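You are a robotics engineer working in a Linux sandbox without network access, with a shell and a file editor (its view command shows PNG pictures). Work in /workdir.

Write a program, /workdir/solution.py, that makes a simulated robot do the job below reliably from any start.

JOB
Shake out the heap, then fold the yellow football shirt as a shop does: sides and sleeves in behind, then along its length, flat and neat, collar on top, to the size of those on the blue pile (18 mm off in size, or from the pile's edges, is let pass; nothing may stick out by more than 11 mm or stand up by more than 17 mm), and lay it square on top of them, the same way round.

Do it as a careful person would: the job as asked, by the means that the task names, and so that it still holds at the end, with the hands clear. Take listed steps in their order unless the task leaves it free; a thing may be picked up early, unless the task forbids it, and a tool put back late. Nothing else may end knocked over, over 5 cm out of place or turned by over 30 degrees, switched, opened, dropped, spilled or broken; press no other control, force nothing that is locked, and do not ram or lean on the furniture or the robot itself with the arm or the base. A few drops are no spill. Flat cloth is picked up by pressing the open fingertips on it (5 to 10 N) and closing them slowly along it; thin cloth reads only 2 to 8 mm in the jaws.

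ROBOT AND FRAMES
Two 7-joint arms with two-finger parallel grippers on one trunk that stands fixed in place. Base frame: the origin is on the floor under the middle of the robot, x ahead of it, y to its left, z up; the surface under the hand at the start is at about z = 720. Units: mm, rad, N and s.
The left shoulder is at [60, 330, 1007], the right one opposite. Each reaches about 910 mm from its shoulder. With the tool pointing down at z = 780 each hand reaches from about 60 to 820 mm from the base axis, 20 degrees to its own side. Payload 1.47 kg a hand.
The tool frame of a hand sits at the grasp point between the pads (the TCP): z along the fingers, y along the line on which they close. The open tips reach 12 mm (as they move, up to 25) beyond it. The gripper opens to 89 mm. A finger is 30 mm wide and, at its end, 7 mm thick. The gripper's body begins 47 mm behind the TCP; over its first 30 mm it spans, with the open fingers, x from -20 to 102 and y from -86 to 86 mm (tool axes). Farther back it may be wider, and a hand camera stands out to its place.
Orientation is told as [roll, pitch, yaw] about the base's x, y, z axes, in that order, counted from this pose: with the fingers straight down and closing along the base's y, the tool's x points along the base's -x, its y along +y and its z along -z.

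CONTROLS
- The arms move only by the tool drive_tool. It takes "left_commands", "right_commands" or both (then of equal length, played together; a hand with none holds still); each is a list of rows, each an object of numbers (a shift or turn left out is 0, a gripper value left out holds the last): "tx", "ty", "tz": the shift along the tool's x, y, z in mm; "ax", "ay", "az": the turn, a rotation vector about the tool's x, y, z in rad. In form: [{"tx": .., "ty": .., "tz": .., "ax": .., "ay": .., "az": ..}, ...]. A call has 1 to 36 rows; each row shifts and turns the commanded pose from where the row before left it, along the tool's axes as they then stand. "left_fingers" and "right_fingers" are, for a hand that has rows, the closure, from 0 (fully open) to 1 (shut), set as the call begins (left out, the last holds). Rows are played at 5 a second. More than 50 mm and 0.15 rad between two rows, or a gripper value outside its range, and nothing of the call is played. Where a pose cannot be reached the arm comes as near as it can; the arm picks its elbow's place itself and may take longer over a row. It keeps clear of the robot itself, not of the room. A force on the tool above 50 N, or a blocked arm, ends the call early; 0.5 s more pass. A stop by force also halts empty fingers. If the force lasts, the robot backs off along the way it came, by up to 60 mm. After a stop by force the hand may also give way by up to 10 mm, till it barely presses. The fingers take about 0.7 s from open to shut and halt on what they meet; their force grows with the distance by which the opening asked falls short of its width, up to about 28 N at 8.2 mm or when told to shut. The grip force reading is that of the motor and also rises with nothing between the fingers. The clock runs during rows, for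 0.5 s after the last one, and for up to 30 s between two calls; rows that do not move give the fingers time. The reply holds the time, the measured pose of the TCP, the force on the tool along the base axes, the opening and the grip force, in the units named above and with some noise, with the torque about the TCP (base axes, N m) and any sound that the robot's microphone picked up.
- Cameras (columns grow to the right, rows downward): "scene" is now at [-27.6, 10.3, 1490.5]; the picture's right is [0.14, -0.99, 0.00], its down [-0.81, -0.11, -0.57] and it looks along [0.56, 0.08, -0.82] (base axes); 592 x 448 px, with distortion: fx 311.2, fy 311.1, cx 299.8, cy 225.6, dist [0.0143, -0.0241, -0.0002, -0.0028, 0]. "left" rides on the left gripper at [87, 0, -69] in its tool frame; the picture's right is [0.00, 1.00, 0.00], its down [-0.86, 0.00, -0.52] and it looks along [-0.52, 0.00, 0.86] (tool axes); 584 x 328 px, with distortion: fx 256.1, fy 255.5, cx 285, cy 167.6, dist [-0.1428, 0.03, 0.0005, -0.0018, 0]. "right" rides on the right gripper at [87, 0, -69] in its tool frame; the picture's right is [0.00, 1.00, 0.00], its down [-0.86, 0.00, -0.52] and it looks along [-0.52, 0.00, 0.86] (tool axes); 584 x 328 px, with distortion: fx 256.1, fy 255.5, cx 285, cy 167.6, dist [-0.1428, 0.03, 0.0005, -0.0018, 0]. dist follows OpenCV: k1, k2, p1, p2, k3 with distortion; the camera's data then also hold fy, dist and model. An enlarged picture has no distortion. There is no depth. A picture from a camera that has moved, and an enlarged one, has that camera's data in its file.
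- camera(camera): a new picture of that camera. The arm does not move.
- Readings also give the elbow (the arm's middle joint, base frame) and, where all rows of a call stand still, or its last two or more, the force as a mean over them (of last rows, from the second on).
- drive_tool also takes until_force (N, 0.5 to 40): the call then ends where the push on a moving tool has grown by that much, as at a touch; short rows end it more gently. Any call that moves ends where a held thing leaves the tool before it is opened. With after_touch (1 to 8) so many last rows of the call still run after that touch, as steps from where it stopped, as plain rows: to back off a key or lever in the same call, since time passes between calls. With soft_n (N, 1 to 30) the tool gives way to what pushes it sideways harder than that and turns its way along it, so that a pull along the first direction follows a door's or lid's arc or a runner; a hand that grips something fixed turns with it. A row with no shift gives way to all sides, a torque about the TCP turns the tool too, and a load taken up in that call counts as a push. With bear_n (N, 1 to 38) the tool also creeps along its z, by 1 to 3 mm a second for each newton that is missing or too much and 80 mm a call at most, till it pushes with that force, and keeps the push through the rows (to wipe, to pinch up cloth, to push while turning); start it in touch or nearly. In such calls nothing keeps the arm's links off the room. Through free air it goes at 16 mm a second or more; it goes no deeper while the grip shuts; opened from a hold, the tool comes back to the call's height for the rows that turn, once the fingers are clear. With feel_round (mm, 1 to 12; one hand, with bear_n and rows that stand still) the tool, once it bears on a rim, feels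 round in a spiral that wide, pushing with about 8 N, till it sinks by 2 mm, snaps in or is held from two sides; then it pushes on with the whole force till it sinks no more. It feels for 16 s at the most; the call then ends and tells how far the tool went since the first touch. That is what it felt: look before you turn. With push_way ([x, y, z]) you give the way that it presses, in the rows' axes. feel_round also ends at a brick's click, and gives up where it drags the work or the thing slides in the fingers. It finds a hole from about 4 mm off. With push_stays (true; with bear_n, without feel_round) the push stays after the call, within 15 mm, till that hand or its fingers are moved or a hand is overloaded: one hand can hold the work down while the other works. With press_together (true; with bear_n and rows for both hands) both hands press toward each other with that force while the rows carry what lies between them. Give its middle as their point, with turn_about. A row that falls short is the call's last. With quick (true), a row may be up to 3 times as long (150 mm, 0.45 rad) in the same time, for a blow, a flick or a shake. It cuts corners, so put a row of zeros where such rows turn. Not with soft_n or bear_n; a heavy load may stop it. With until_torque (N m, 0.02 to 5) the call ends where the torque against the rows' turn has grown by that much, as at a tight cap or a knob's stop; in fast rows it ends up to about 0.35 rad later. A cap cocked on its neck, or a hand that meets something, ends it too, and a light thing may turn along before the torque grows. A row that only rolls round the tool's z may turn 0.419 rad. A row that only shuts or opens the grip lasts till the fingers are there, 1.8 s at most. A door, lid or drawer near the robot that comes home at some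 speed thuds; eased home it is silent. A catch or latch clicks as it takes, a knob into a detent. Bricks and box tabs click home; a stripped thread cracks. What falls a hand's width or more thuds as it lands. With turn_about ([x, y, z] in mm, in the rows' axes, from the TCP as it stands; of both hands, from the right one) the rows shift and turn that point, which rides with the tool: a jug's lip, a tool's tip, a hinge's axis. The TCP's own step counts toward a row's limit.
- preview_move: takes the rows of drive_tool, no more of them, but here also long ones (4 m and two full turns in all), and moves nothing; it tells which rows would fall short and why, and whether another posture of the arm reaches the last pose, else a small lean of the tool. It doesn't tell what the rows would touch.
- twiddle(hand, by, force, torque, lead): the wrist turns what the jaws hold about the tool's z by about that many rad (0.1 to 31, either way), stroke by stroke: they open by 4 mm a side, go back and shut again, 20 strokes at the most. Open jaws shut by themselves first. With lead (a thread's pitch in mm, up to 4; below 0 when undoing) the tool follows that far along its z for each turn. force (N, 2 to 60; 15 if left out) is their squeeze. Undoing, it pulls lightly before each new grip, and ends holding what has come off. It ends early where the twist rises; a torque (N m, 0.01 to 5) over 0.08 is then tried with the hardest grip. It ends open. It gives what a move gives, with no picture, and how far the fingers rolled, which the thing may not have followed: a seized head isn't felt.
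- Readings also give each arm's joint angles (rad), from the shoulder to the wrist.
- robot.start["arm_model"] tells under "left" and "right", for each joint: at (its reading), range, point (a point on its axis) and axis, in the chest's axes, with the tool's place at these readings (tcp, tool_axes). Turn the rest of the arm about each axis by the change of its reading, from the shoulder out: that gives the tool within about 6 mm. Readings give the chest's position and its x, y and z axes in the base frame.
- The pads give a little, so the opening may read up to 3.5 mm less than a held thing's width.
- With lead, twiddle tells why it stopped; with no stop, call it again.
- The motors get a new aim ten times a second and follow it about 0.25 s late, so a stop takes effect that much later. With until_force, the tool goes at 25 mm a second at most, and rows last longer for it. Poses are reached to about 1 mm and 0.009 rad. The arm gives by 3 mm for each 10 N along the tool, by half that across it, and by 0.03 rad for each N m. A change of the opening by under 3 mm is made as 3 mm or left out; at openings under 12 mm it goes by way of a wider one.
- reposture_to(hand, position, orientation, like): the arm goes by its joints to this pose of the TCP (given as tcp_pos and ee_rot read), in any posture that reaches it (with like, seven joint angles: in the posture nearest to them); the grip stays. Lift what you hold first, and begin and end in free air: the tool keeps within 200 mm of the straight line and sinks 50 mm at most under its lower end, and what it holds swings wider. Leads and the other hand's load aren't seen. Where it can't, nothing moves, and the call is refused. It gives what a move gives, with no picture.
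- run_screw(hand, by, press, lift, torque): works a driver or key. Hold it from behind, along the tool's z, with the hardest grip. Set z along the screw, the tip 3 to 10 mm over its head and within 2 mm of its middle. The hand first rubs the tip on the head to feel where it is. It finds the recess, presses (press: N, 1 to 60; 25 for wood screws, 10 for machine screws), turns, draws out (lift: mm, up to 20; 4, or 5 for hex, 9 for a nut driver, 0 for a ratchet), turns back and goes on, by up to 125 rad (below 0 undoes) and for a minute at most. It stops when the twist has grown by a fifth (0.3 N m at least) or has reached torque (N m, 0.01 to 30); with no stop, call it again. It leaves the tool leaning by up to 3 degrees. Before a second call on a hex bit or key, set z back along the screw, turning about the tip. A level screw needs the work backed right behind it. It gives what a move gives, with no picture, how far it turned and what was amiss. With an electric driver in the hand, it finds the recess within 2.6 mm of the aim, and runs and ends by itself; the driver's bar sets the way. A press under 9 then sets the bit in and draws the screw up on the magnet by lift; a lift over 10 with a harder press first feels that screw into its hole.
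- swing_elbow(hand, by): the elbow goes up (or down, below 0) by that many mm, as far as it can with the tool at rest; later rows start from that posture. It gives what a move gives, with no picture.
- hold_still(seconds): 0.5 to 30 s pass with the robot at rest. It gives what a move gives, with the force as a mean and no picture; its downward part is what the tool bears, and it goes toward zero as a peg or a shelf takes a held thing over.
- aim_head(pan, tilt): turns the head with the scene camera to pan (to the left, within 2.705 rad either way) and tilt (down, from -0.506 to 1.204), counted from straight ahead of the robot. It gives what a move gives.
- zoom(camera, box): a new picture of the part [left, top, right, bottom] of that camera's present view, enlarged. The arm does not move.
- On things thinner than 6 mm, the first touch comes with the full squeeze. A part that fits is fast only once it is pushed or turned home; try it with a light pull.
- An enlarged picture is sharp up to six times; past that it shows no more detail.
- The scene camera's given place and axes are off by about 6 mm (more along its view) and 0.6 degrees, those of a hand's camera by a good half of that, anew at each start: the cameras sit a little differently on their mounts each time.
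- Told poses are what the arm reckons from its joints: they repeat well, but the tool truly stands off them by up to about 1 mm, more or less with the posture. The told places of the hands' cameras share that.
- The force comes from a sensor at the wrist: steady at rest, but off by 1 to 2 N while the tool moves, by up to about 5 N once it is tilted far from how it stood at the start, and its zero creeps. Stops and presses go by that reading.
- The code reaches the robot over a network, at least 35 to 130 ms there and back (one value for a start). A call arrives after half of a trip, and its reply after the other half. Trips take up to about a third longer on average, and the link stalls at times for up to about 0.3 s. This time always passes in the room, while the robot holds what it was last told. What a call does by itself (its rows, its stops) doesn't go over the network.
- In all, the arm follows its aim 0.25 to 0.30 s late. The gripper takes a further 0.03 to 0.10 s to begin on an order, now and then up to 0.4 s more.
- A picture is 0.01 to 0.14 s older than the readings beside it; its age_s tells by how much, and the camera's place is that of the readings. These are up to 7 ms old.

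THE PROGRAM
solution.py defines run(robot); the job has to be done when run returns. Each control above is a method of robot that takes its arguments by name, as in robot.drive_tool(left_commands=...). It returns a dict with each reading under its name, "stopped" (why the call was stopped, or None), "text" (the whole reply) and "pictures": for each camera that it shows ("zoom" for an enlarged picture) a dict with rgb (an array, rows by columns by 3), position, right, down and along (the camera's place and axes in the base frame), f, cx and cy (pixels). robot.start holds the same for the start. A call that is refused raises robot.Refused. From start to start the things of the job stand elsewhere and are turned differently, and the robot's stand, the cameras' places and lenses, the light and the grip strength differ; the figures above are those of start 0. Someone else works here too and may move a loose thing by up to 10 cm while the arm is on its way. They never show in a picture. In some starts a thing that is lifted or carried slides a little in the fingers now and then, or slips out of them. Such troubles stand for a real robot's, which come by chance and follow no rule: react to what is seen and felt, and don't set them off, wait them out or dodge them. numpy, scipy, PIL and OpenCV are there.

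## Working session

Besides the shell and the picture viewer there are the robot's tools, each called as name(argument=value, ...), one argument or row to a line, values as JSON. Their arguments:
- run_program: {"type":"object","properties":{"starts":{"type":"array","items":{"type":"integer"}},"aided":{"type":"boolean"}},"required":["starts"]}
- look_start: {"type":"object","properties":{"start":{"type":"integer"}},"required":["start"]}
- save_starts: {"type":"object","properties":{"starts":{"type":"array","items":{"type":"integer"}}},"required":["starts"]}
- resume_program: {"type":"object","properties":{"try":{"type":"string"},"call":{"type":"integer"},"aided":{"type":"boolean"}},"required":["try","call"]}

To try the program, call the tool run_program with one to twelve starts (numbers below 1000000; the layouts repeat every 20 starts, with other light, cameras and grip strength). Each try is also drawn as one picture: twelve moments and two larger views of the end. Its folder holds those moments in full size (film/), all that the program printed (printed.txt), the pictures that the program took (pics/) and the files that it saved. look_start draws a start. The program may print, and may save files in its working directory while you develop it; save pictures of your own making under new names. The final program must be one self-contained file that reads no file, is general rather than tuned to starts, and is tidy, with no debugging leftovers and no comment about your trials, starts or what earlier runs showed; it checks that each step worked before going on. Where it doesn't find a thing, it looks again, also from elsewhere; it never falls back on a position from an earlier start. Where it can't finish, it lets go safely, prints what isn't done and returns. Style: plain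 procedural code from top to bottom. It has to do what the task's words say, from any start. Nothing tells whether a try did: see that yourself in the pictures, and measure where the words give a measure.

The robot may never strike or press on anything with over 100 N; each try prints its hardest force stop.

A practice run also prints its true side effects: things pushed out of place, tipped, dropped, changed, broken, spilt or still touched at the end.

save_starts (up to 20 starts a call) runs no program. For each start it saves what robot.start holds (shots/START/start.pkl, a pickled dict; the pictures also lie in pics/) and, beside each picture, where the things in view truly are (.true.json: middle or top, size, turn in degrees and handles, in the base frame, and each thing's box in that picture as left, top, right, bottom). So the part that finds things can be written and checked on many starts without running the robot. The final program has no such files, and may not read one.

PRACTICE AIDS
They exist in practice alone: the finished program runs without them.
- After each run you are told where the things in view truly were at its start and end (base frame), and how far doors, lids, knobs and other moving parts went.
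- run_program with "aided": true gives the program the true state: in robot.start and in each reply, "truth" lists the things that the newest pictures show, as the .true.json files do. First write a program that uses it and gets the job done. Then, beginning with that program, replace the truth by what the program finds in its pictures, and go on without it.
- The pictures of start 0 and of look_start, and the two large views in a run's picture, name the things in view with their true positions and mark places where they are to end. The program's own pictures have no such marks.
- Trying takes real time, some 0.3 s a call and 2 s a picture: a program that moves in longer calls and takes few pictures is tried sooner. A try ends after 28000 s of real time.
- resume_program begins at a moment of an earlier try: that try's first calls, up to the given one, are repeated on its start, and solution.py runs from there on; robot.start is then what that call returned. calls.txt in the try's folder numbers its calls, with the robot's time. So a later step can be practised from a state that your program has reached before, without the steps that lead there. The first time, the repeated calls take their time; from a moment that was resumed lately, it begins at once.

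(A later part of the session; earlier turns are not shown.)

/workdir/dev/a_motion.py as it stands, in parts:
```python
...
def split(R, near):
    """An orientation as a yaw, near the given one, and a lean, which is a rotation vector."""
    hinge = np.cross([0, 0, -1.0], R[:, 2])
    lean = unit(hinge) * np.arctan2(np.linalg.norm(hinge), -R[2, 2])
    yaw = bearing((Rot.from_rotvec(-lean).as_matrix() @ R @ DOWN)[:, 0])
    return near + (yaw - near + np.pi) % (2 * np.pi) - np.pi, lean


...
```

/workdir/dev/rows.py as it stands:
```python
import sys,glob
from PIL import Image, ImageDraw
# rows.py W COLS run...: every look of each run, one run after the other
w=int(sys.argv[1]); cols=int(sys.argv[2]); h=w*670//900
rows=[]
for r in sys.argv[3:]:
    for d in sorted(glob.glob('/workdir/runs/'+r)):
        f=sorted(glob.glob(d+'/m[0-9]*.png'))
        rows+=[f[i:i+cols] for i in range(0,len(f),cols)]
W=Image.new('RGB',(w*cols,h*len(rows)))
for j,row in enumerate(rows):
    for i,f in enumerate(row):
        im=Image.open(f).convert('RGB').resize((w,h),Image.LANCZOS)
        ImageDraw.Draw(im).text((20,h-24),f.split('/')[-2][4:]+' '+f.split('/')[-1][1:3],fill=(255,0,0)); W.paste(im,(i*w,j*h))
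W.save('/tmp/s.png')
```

View /tmp/s.png

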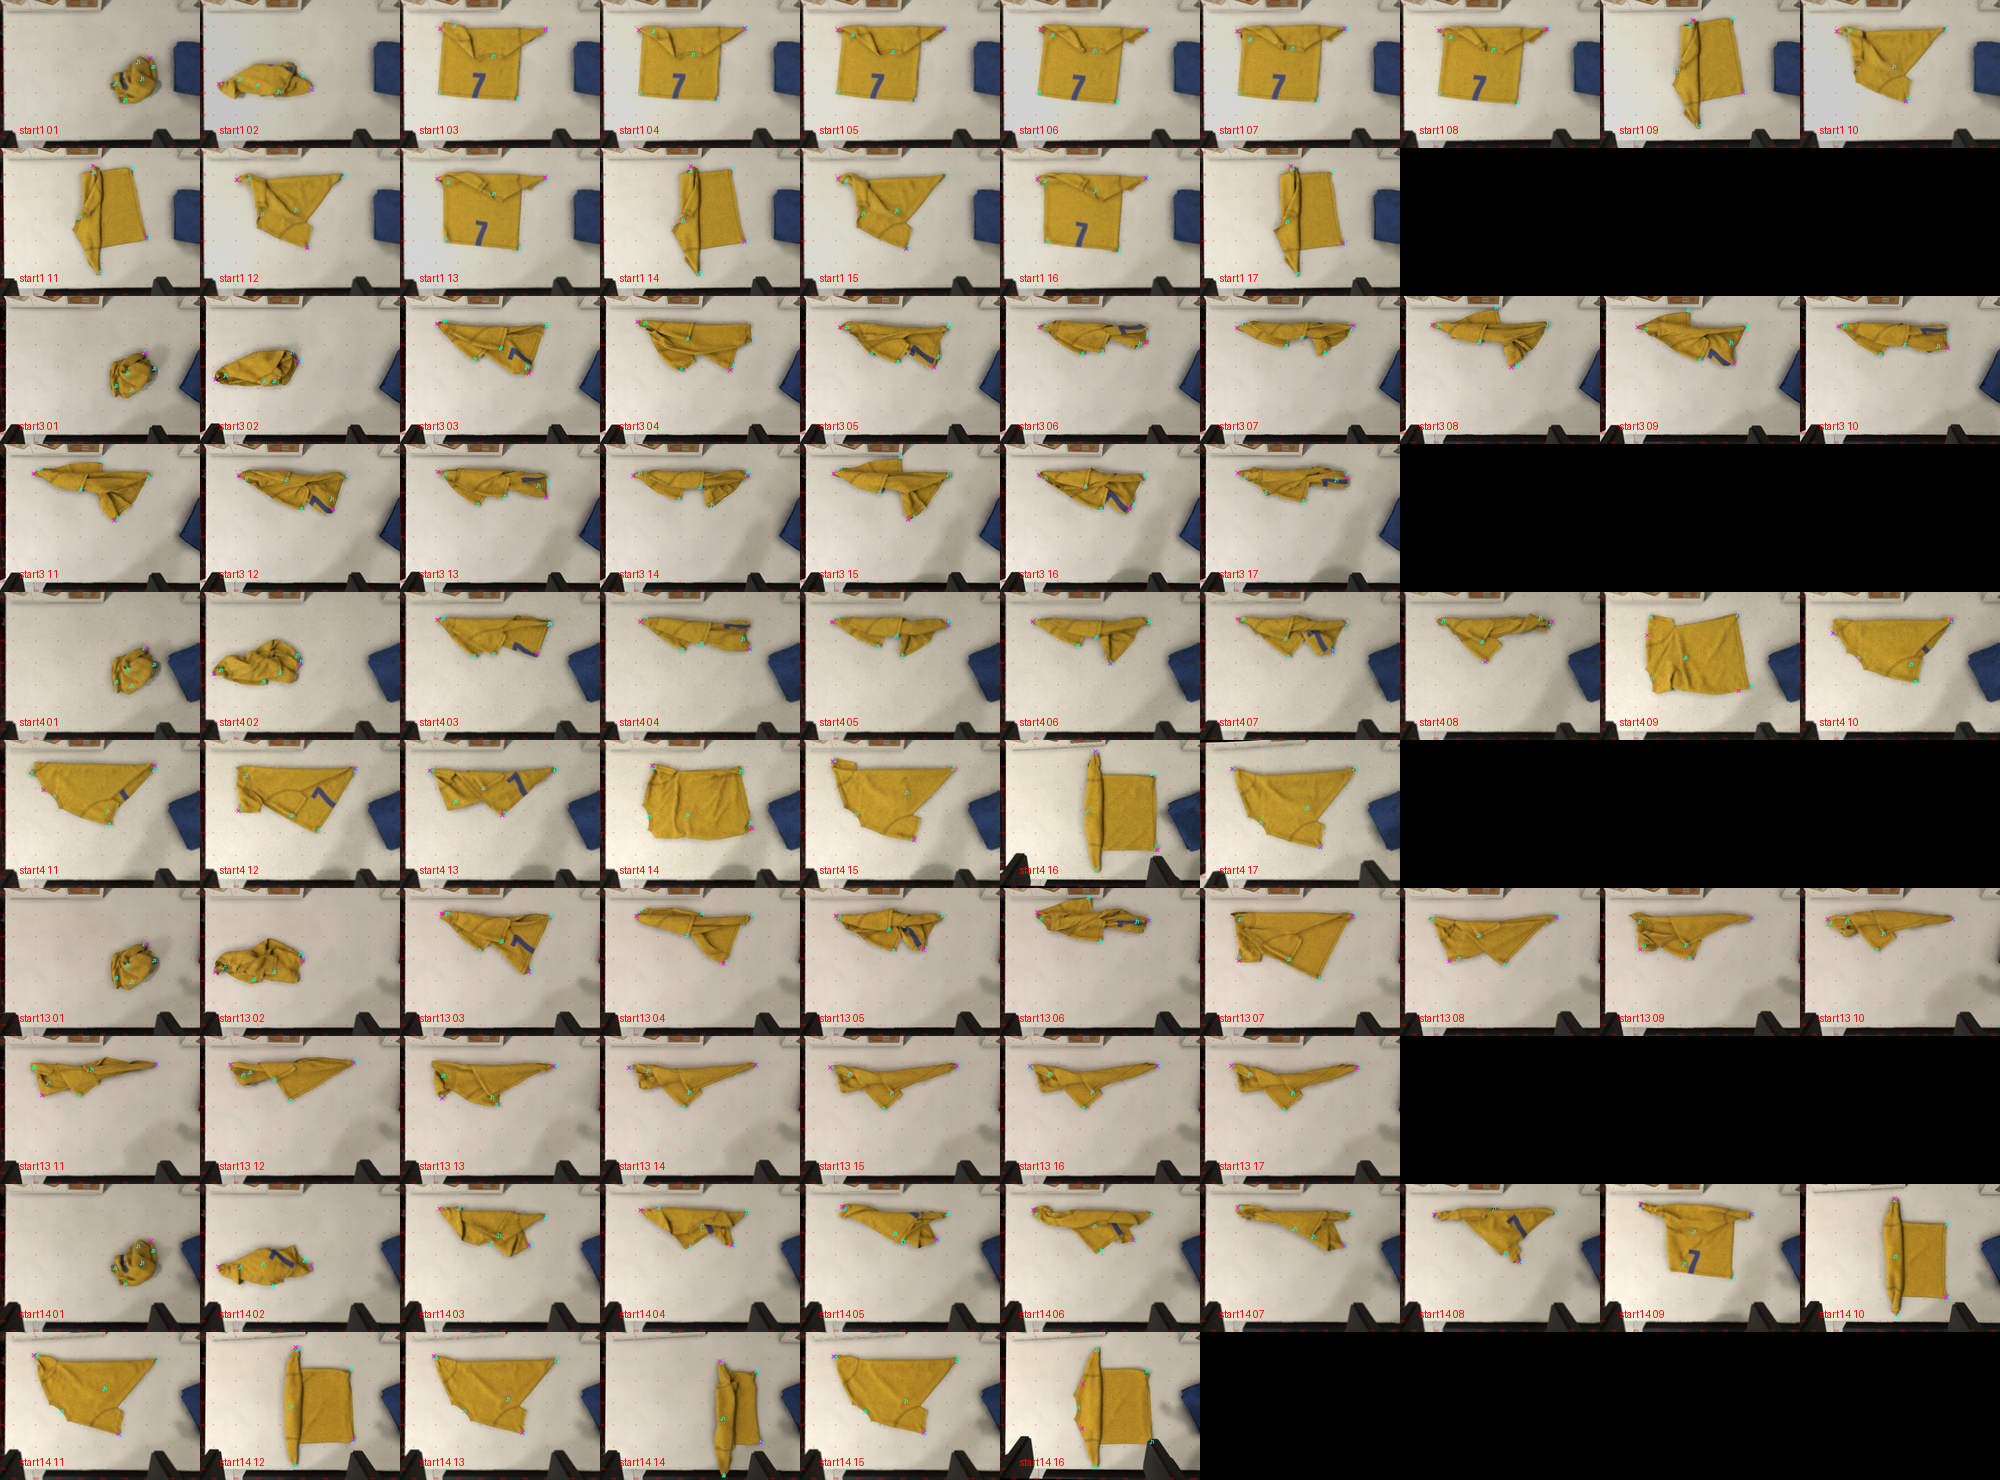

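```bash
cd /workdir/runs; python3 - <<'E'
from PIL import Image, ImageDraw
L=[('1','02'),('1','03'),('1','09'),('3','02'),('3','03'),('3','04'),('13','02'),('13','03'),('13','07'),('13','14'),('14','03'),('14','05')]
W=Image.new('RGB',(3*640,4*400))
for i,(s,k) in enumerate(L):
    im=Image.open(f'040_start{s}/m{k}.png').crop((40,60,760,510)).resize((640,400),Image.LANCZOS)
    ImageDraw.Draw(im).text((5,5),s+' '+k,fill=(255,0,0)); W.paste(im,(i%3*640,i//3*400))
W.save('/tmp/s.png')
E
ls /workdir/dev/old; which gcc cc g++ clang; python3 -c "import numba" 
```

```text
a_motion_v1.py
b_vision_v1.py
back.py
base.py
c_spread_v1.py
d_fold_v1.py
dbg.py
e1.py
e10.py
e11.py
e12.py
e13.py
e14.py
e15.py
e16.py
e17.py
e18.py
e19.py
e2.py
e3.py
e4.py
e5.py
e6.py
e7.py
e8.py
e9.py
prim.pywhich: no gcc in (/usr/local/sbin:/usr/local/bin:/usr/sbin:/usr/bin:/sbin:/bin)
which: no cc in (/usr/local/sbin:/usr/local/bin:/usr/sbin:/usr/bin:/sbin:/bin)
which: no g++ in (/usr/local/sbin:/usr/local/bin:/usr/sbin:/usr/bin:/sbin:/bin)
which: no clang in (/usr/local/sbin:/usr/local/bin:/usr/sbin:/usr/bin:/sbin:/bin)
Traceback (most recent call last):
  File "<string>", line 1, in <module>
    import numba
ModuleNotFoundError: No module named 'numba'
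```

View /tmp/s.png

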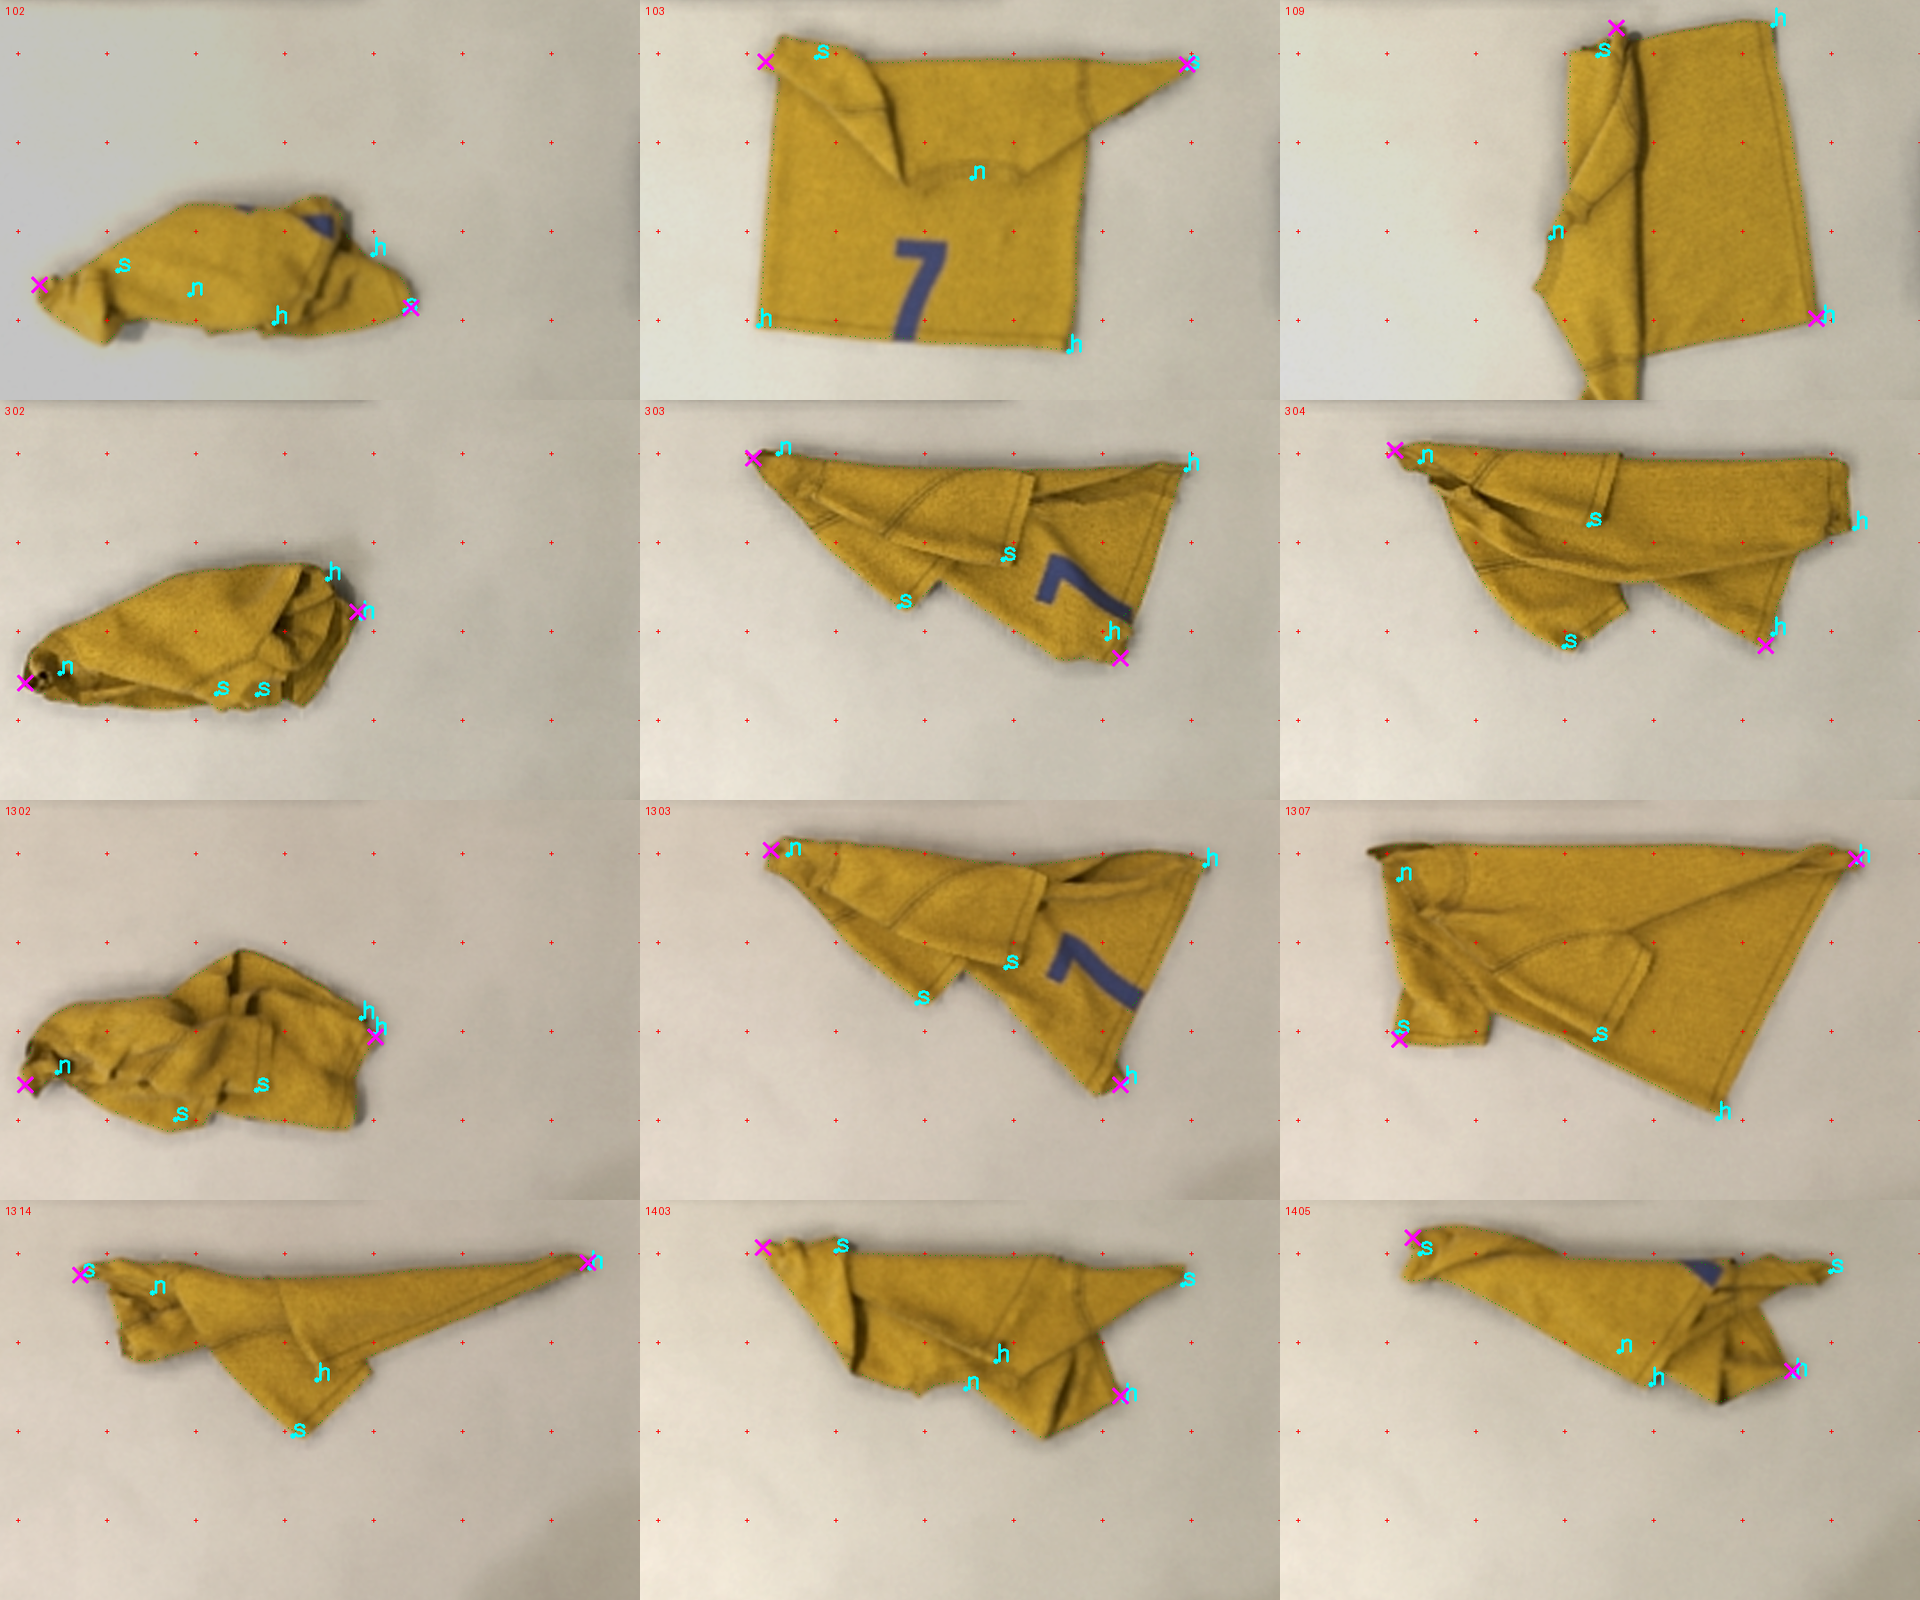

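```bash
cd /workdir/runs; for d in 0[0-3]*; do echo -n "$d:$(ls $d/m[0-9]*.png 2>/dev/null | wc -l) "; done; echo; cd ../dev; grep -l -i "hem" old/e*.py e*.py; sed -n 1,200p old/c_spread_v1.py | grep -n "def \|\"\"\""
```

```text
002_start1:0 003_start0:0 004_start0:0 004_start1:0 004_start3:0 004_start5:0 005_start0:4 005_start1:4 005_start11:4 005_start2:4 005_start3:4 005_start4:4 005_start5:4 005_start6:4 006_start0:4 006_start1:4 006_start11:4 006_start2:4 006_start3:4 006_start4:4 006_start5:4 006_start6:4 007_start0:1 008_start0:1 009_start0:2 010_start0:1 011_start0:2 012_start0:0 013_start0:0 014_start0:1 015_start0:1 016_start0:1 017_start0:1 018_start0:1 019_start0:1 020_start0:4 021_start0:2 022_start0:3 023_start0:3 024_start0:0 025_start0:1 026_start0:11 026_start1:13 026_start13:13 026_start14:9 026_start17:12 026_start3:13 026_start4:12 026_start9:12 027_start0:1 028_start0:2 029_start0:3 030_start0:3 031_start0:4 032_start0:1 033_start0:6 034_start0:0 035_start0:3 036_start0:3 037_start0:8 038_start0:4 039_start0:0 
e22.py
e23.py
8:def corner_grip(h, P, corner, depth=13):
13:def shake(hands):
18:def draw_out(mask, origin):
19:    """Lifts the shirt by a far corner, shakes it and lays it out to the left; gives that corner's new place."""
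31:def stretch(middle, z, width, yaws, limit):
32:    """Spreads the hands till the cloth between them is taut; gives their distance, or 0 if it was lost."""
41:def lay_diagonal(mask, origin):
42:    """Hangs the shirt between its two far ends and lays it down; tells whether they span it from corner to corner."""
59:def side_corners(mask):
60:    """Sleeve tip and hem corner of one side, in a shirt that lies folded over its diagonal with the hem on the right."""
73:def front_faces_robot():
74:    """Whether the head camera sees the number on the shirt that hangs between the hands."""
84:def lay_side(P, sleeve, hem):
85:    """Hangs the shirt from a sleeve tip and the hem corner below it, shakes it and lays it down on its front."""
101:def flat_pose(mask):
102:    """The shirt's pose if its body lies spread out with the collar to the left, else None."""
110:def smooth(P, pose):
111:    """Draws the shirt along the table by its hem, which pulls out the ridges and sets it in its place."""
117:        def hem_at(y, z):
123:def lies_flat(mask, pose):
130:def shake_out():
131:    """Turns the heap into a flat shirt, front down and collar to the left; gives its mask, or None."""
```

```bash
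cd /workdir/dev; python3 rows.py 150 13 '026_start*'; cp /tmp/s.png /tmp/s1.png;  python3 - <<'E'
import glob
from PIL import Image, ImageDraw
f=[x for r in ('005_start[0-4]','006_start[0-4]','02[0-3]_*','025*','02[7-9]*','03[0-3]*','03[56]*') for d in sorted(glob.glob('/workdir/runs/'+r)) for x in sorted(glob.glob(d+'/m[0-9]*.png'))]
w,h=165,123
W=Image.new('RGB',(w*12,h*((len(f)+11)//12)))
for i,x in enumerate(f):
    im=Image.open(x).convert('RGB').resize((w,h),Image.LANCZOS); ImageDraw.Draw(im).text((5,h-14),x.split('/')[-2].replace('start','')+' '+x[-6:-4],fill=(255,0,0)); W.paste(im,(i%12*w,i//12*h))
W.save('/tmp/s2.png')
E
```

```text
(no output)
```

View /tmp/s1.png

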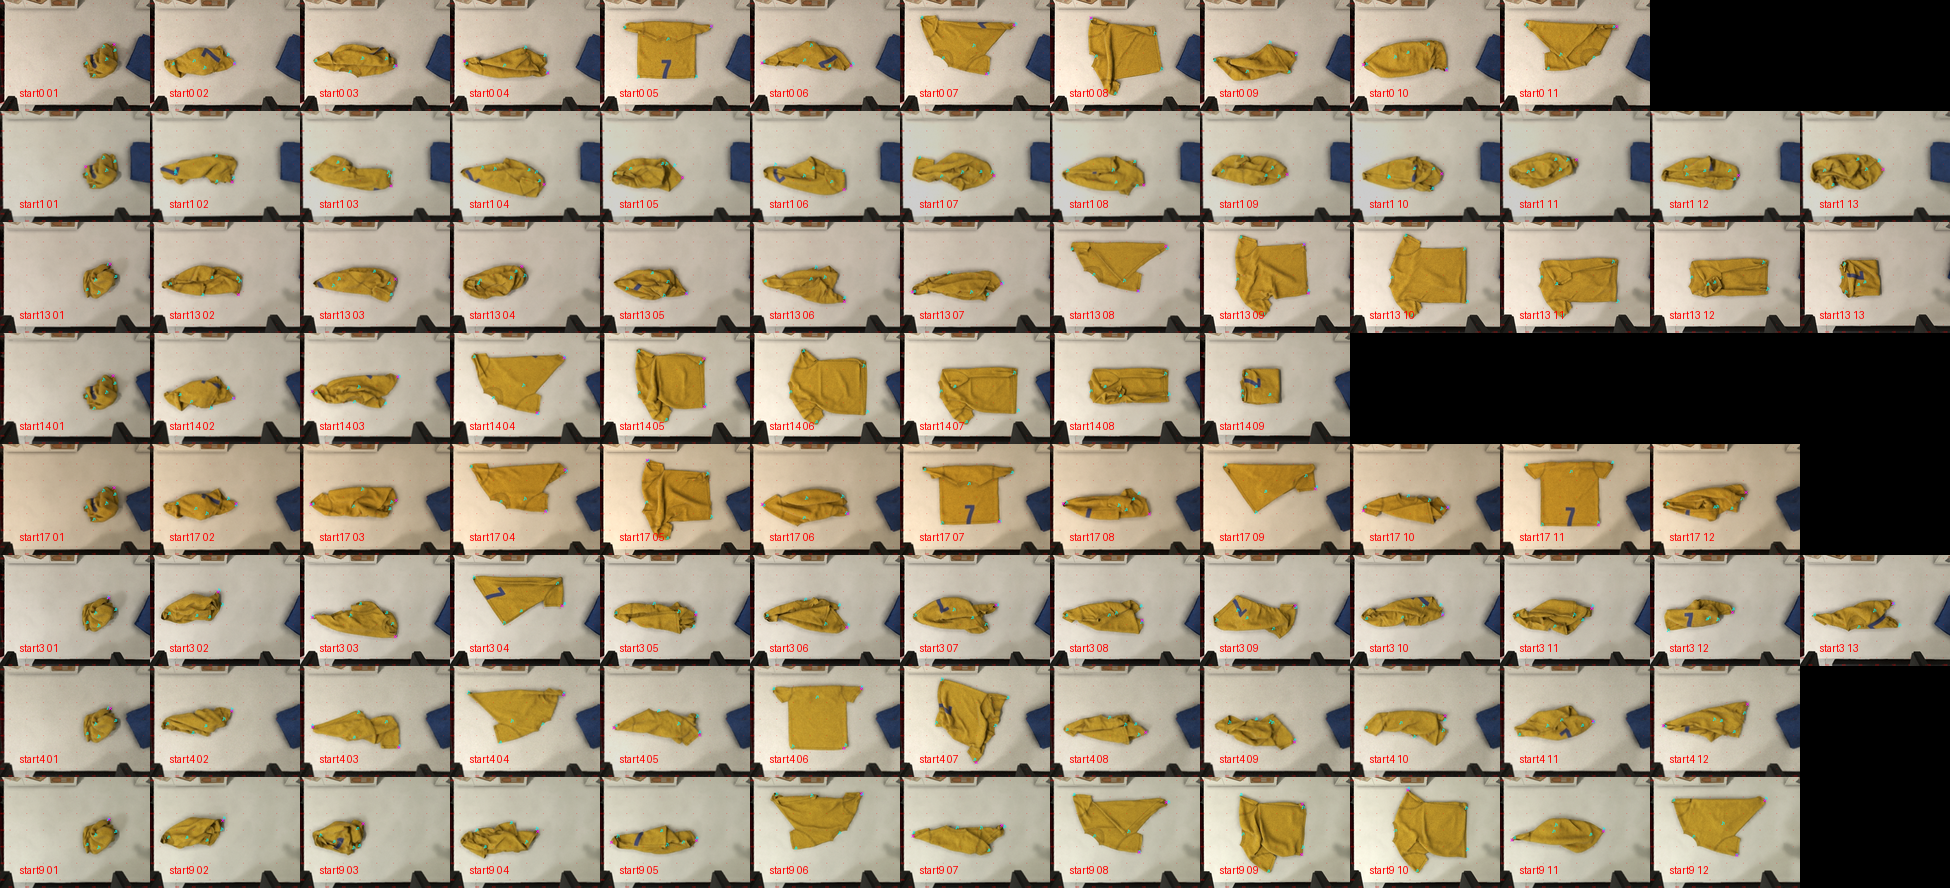

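View /tmp/s2.png

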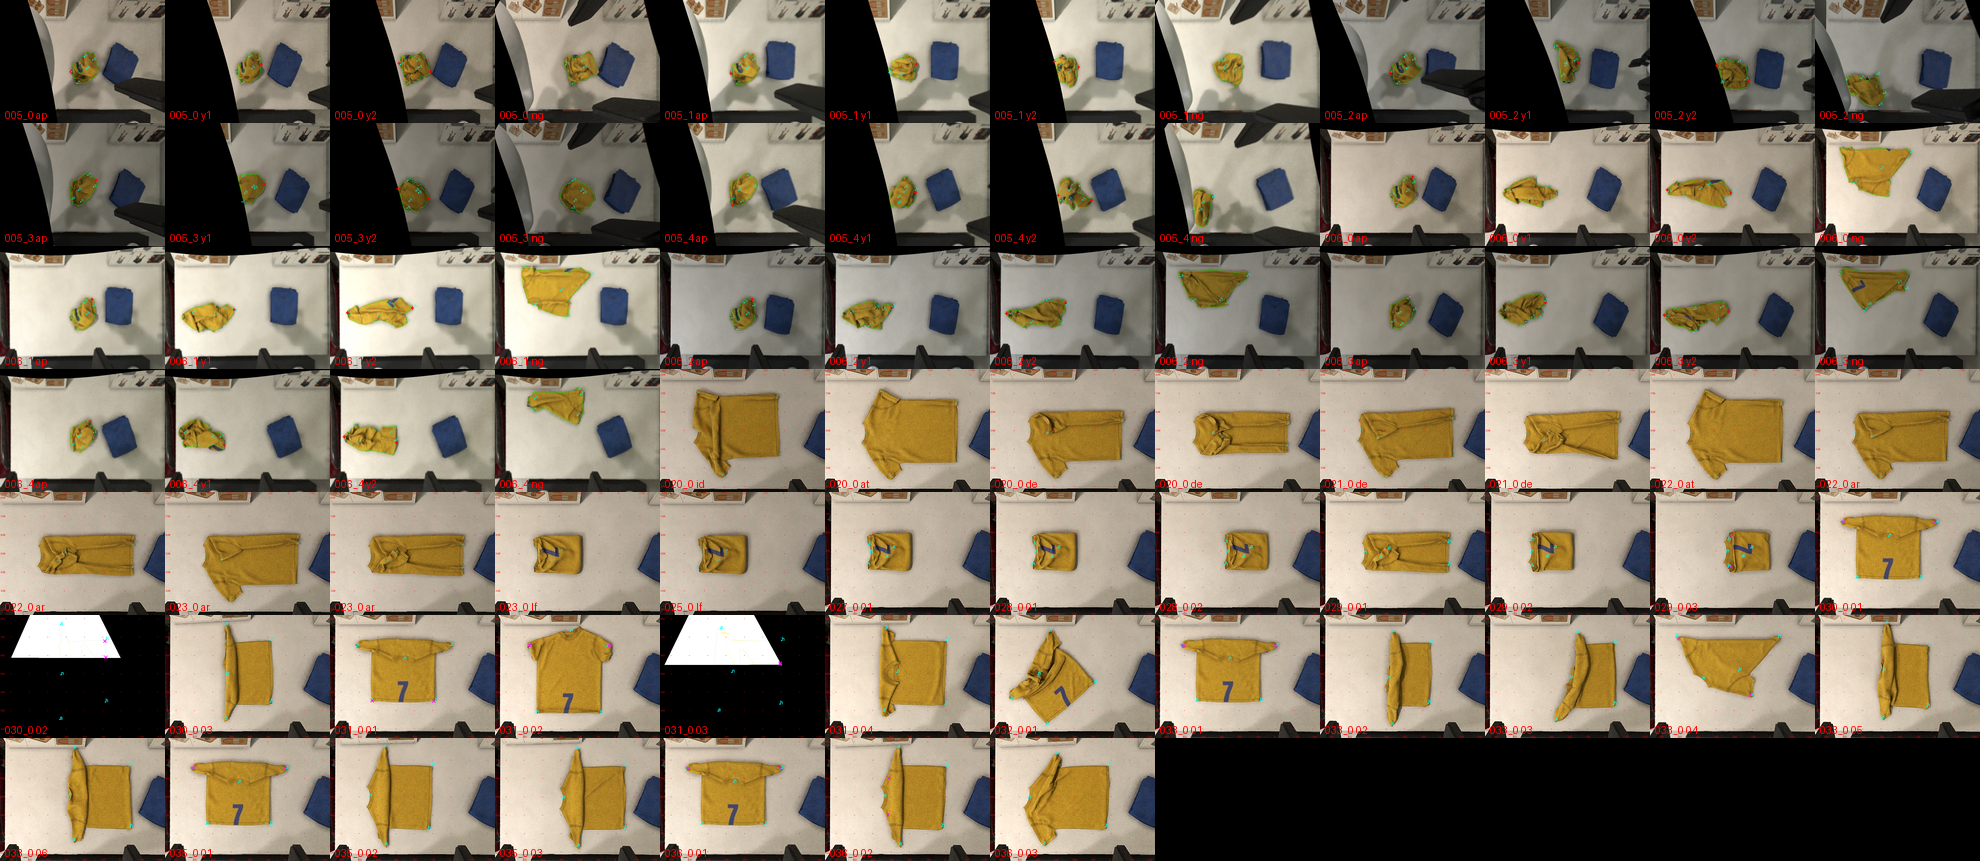

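```bash
cd /workdir/runs; python3 - <<'E'
from PIL import Image, ImageDraw
L=[('14','09'),('14','10'),('14','11'),('14','12'),('14','15'),('14','16'),('4','15'),('4','16'),('9','09'),('9','10'),('9','11'),('9','12'),('9','13'),('9','17'),('9','18'),('17','10'),('5','06'),('5','07'),('5','08'),('5','05')]
W=Image.new('RGB',(5*400,4*400))
for i,(s,k) in enumerate(L):
    im=Image.open(f'040_start{s}/m{k}.png').crop((90,10,730,650)).resize((400,400),Image.LANCZOS)
    ImageDraw.Draw(im).text((5,5),s+' '+k,fill=(255,0,0)); W.paste(im,(i%5*400,i//5*400))
W.save('/tmp/s.png')
E
grep -n "TEXT\|STOP" -B3 040_start4/log.txt | sed -n 1,14p | cut -c1-260; grep -n "#184" -B6 -A3 040_start5/log.txt | cut -c1-260
```

```text
340-  #111 t=183.2 r=1217 drive_tool {'left_commands': 2, 'right_commands': 2} 
341-        l [679.6, 477.0, 852.2] [-0.004, 0.001, -1.567] F [-0.1, -0.3, -0.6] o 33.6 q [2.173, -1.164, -1.824, 1.335, -1.114, 1.442, 1.857] e [256.9, 526.9, 1110.9]
342-        r [679.0, -0.3, 850.5] [-0.003, -0.009, -1.578] F [0.2, -0.3, -0.5] o 33.9 q [-2.34, -1.138, 2.347, 0.801, 0.71, 1.412, -1.309] e [282.9, -154.1, 1097.0]
343:  #112 t=185.9 r=1222 drive_tool {'left_fingers': 0.0, 'left_commands': 8, 'right_commands': 8, 'quick': True} STOP stopped in row 8 (right hand): the arm was blocked (forearm on something outside); the commanded pose is now the measured one
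344-        l [472.0, 267.9, 1325.2] [0.011, 0.352, -3.126] F [0.2, 0.1, 0.1] o 88.3 q [1.96, -0.627, -0.822, 1.229, -0.881, 2.012, 0.684] e [149.9, 448.0, 1265.0]
345-        r [381.7, -223.9, 1080.3] [0.023, 0.009, -1.567] F [0.5, -0.3, -0.4] o 33.9 q [-1.745, 0.75, 2.421, 2.155, -0.476, 1.574, -0.761] e [64.1, -504.0, 1248.1]
346:        TEXT 112 ['the right forearm leant on something, up to 15 N']
--
892-        r [248.2, 188.9, 836.3] [-0.297, -0.208, -3.11] F [1.8, 1.2, 0.4] o 33.3 q [-1.36, -0.45, 2.438, 2.012, 0.899, 0.798, 0.499] e [59.1, -163.0, 1253.0]
893-  #283 t=504.4 r=3180 drive_tool {'right_commands': 3} 
894-        r [243.8, 97.1, 862.5] [-0.039, -0.007, -3.136] F [0.8, 0.5, 0.6] o 33.3 q [-0.988, -0.201, 2.124, 2.238, 0.276, 0.784, 0.949] e [50.0, -234.1, 1288.9]
895:  #284 t=506.4 r=3181 drive_tool {'left_fingers': 0.0, 'left_commands': 7, 'right_commands': 7, 'quick': True} STOP stopped in row 7 (right hand): the arm was blocked (forearm on something outside); the commanded pose is now the measured one
896-        l [521.8, 259.7, 1192.9] [-0.012, 0.213, 3.122] F [-2.3, -1.9, -13.9] o 88.8 q [0.586, -0.155, -0.36, 1.606, -0.11, 1.475, 0.204] e [72.3, 344.1, 1304.0]
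897-        r [354.7, -162.1, 1035.3] [-0.012, 0.016, -1.899] F [-0.3, 0.2, -0.4] o 33.3 q [-1.33, 0.944, 2.272, 2.246, -0.654, 1.597, -0.068] e [151.1, -531.1, 1206.1]
550-        r [632.2, -450.5, 1058.7] [-0.002, 0.115, -1.527] F [-0.3, 2.5, -0.5] o 7.2 q [-0.632, 0.478, 0.553, 1.206, -0.131, 1.543, -1.735] e [217.0, -411.0, 1247.0]
551-  #181 t=332.1 r=1869 aim_head {'pan': -0.3, 'tilt': 0.9} 
552-  #182 camera {'camera': 'scene'}
553-        truth [[622.0, -331.0, 838.0], [626.0, -431.0, 818.0], [612.0, -343.0, 928.0], [642.0, -417.0, 924.0]] neck [634.0, -387.0, 831.0] open 0.08 top 1064.0
554-  #183 zoom {'camera': 'scene', 'box': [277, 118, 406, 216]}
555-        truth [[622.0, -332.0, 838.0], [626.0, -431.0, 818.0], [612.0, -343.0, 928.0], [642.0, -417.0, 924.0]] neck [634.0, -387.0, 831.0] open 0.08 top 1064.0
556:  #184 t=333.8 r=1888 drive_tool {'left_commands': 16, 'right_commands': 16} STOP stopped in row 1 (right hand): the arm was blocked (forearm on something outside); the commanded pose is now the measured one
557-        l [613.0, -295.0, 1043.0] [0.51, -0.646, -1.698] F [0.3, -2.2, -0.8] o 7.6 q [0.674, 0.867, 0.304, 0.942, -0.199, 0.562, 2.519] e [250.3, 158.1, 1158.0]
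558-        r [631.6, -449.1, 1059.7] [0.0, 0.108, -1.529] F [-0.4, 1.8, -0.3] o 7.2 q [-0.922, 0.644, 1.098, 1.196, -0.456, 1.607, -1.555] e [215.0, -457.0, 1227.1]
559-        TEXT 184 ['the right forearm leant on something, up to 18 N']
```

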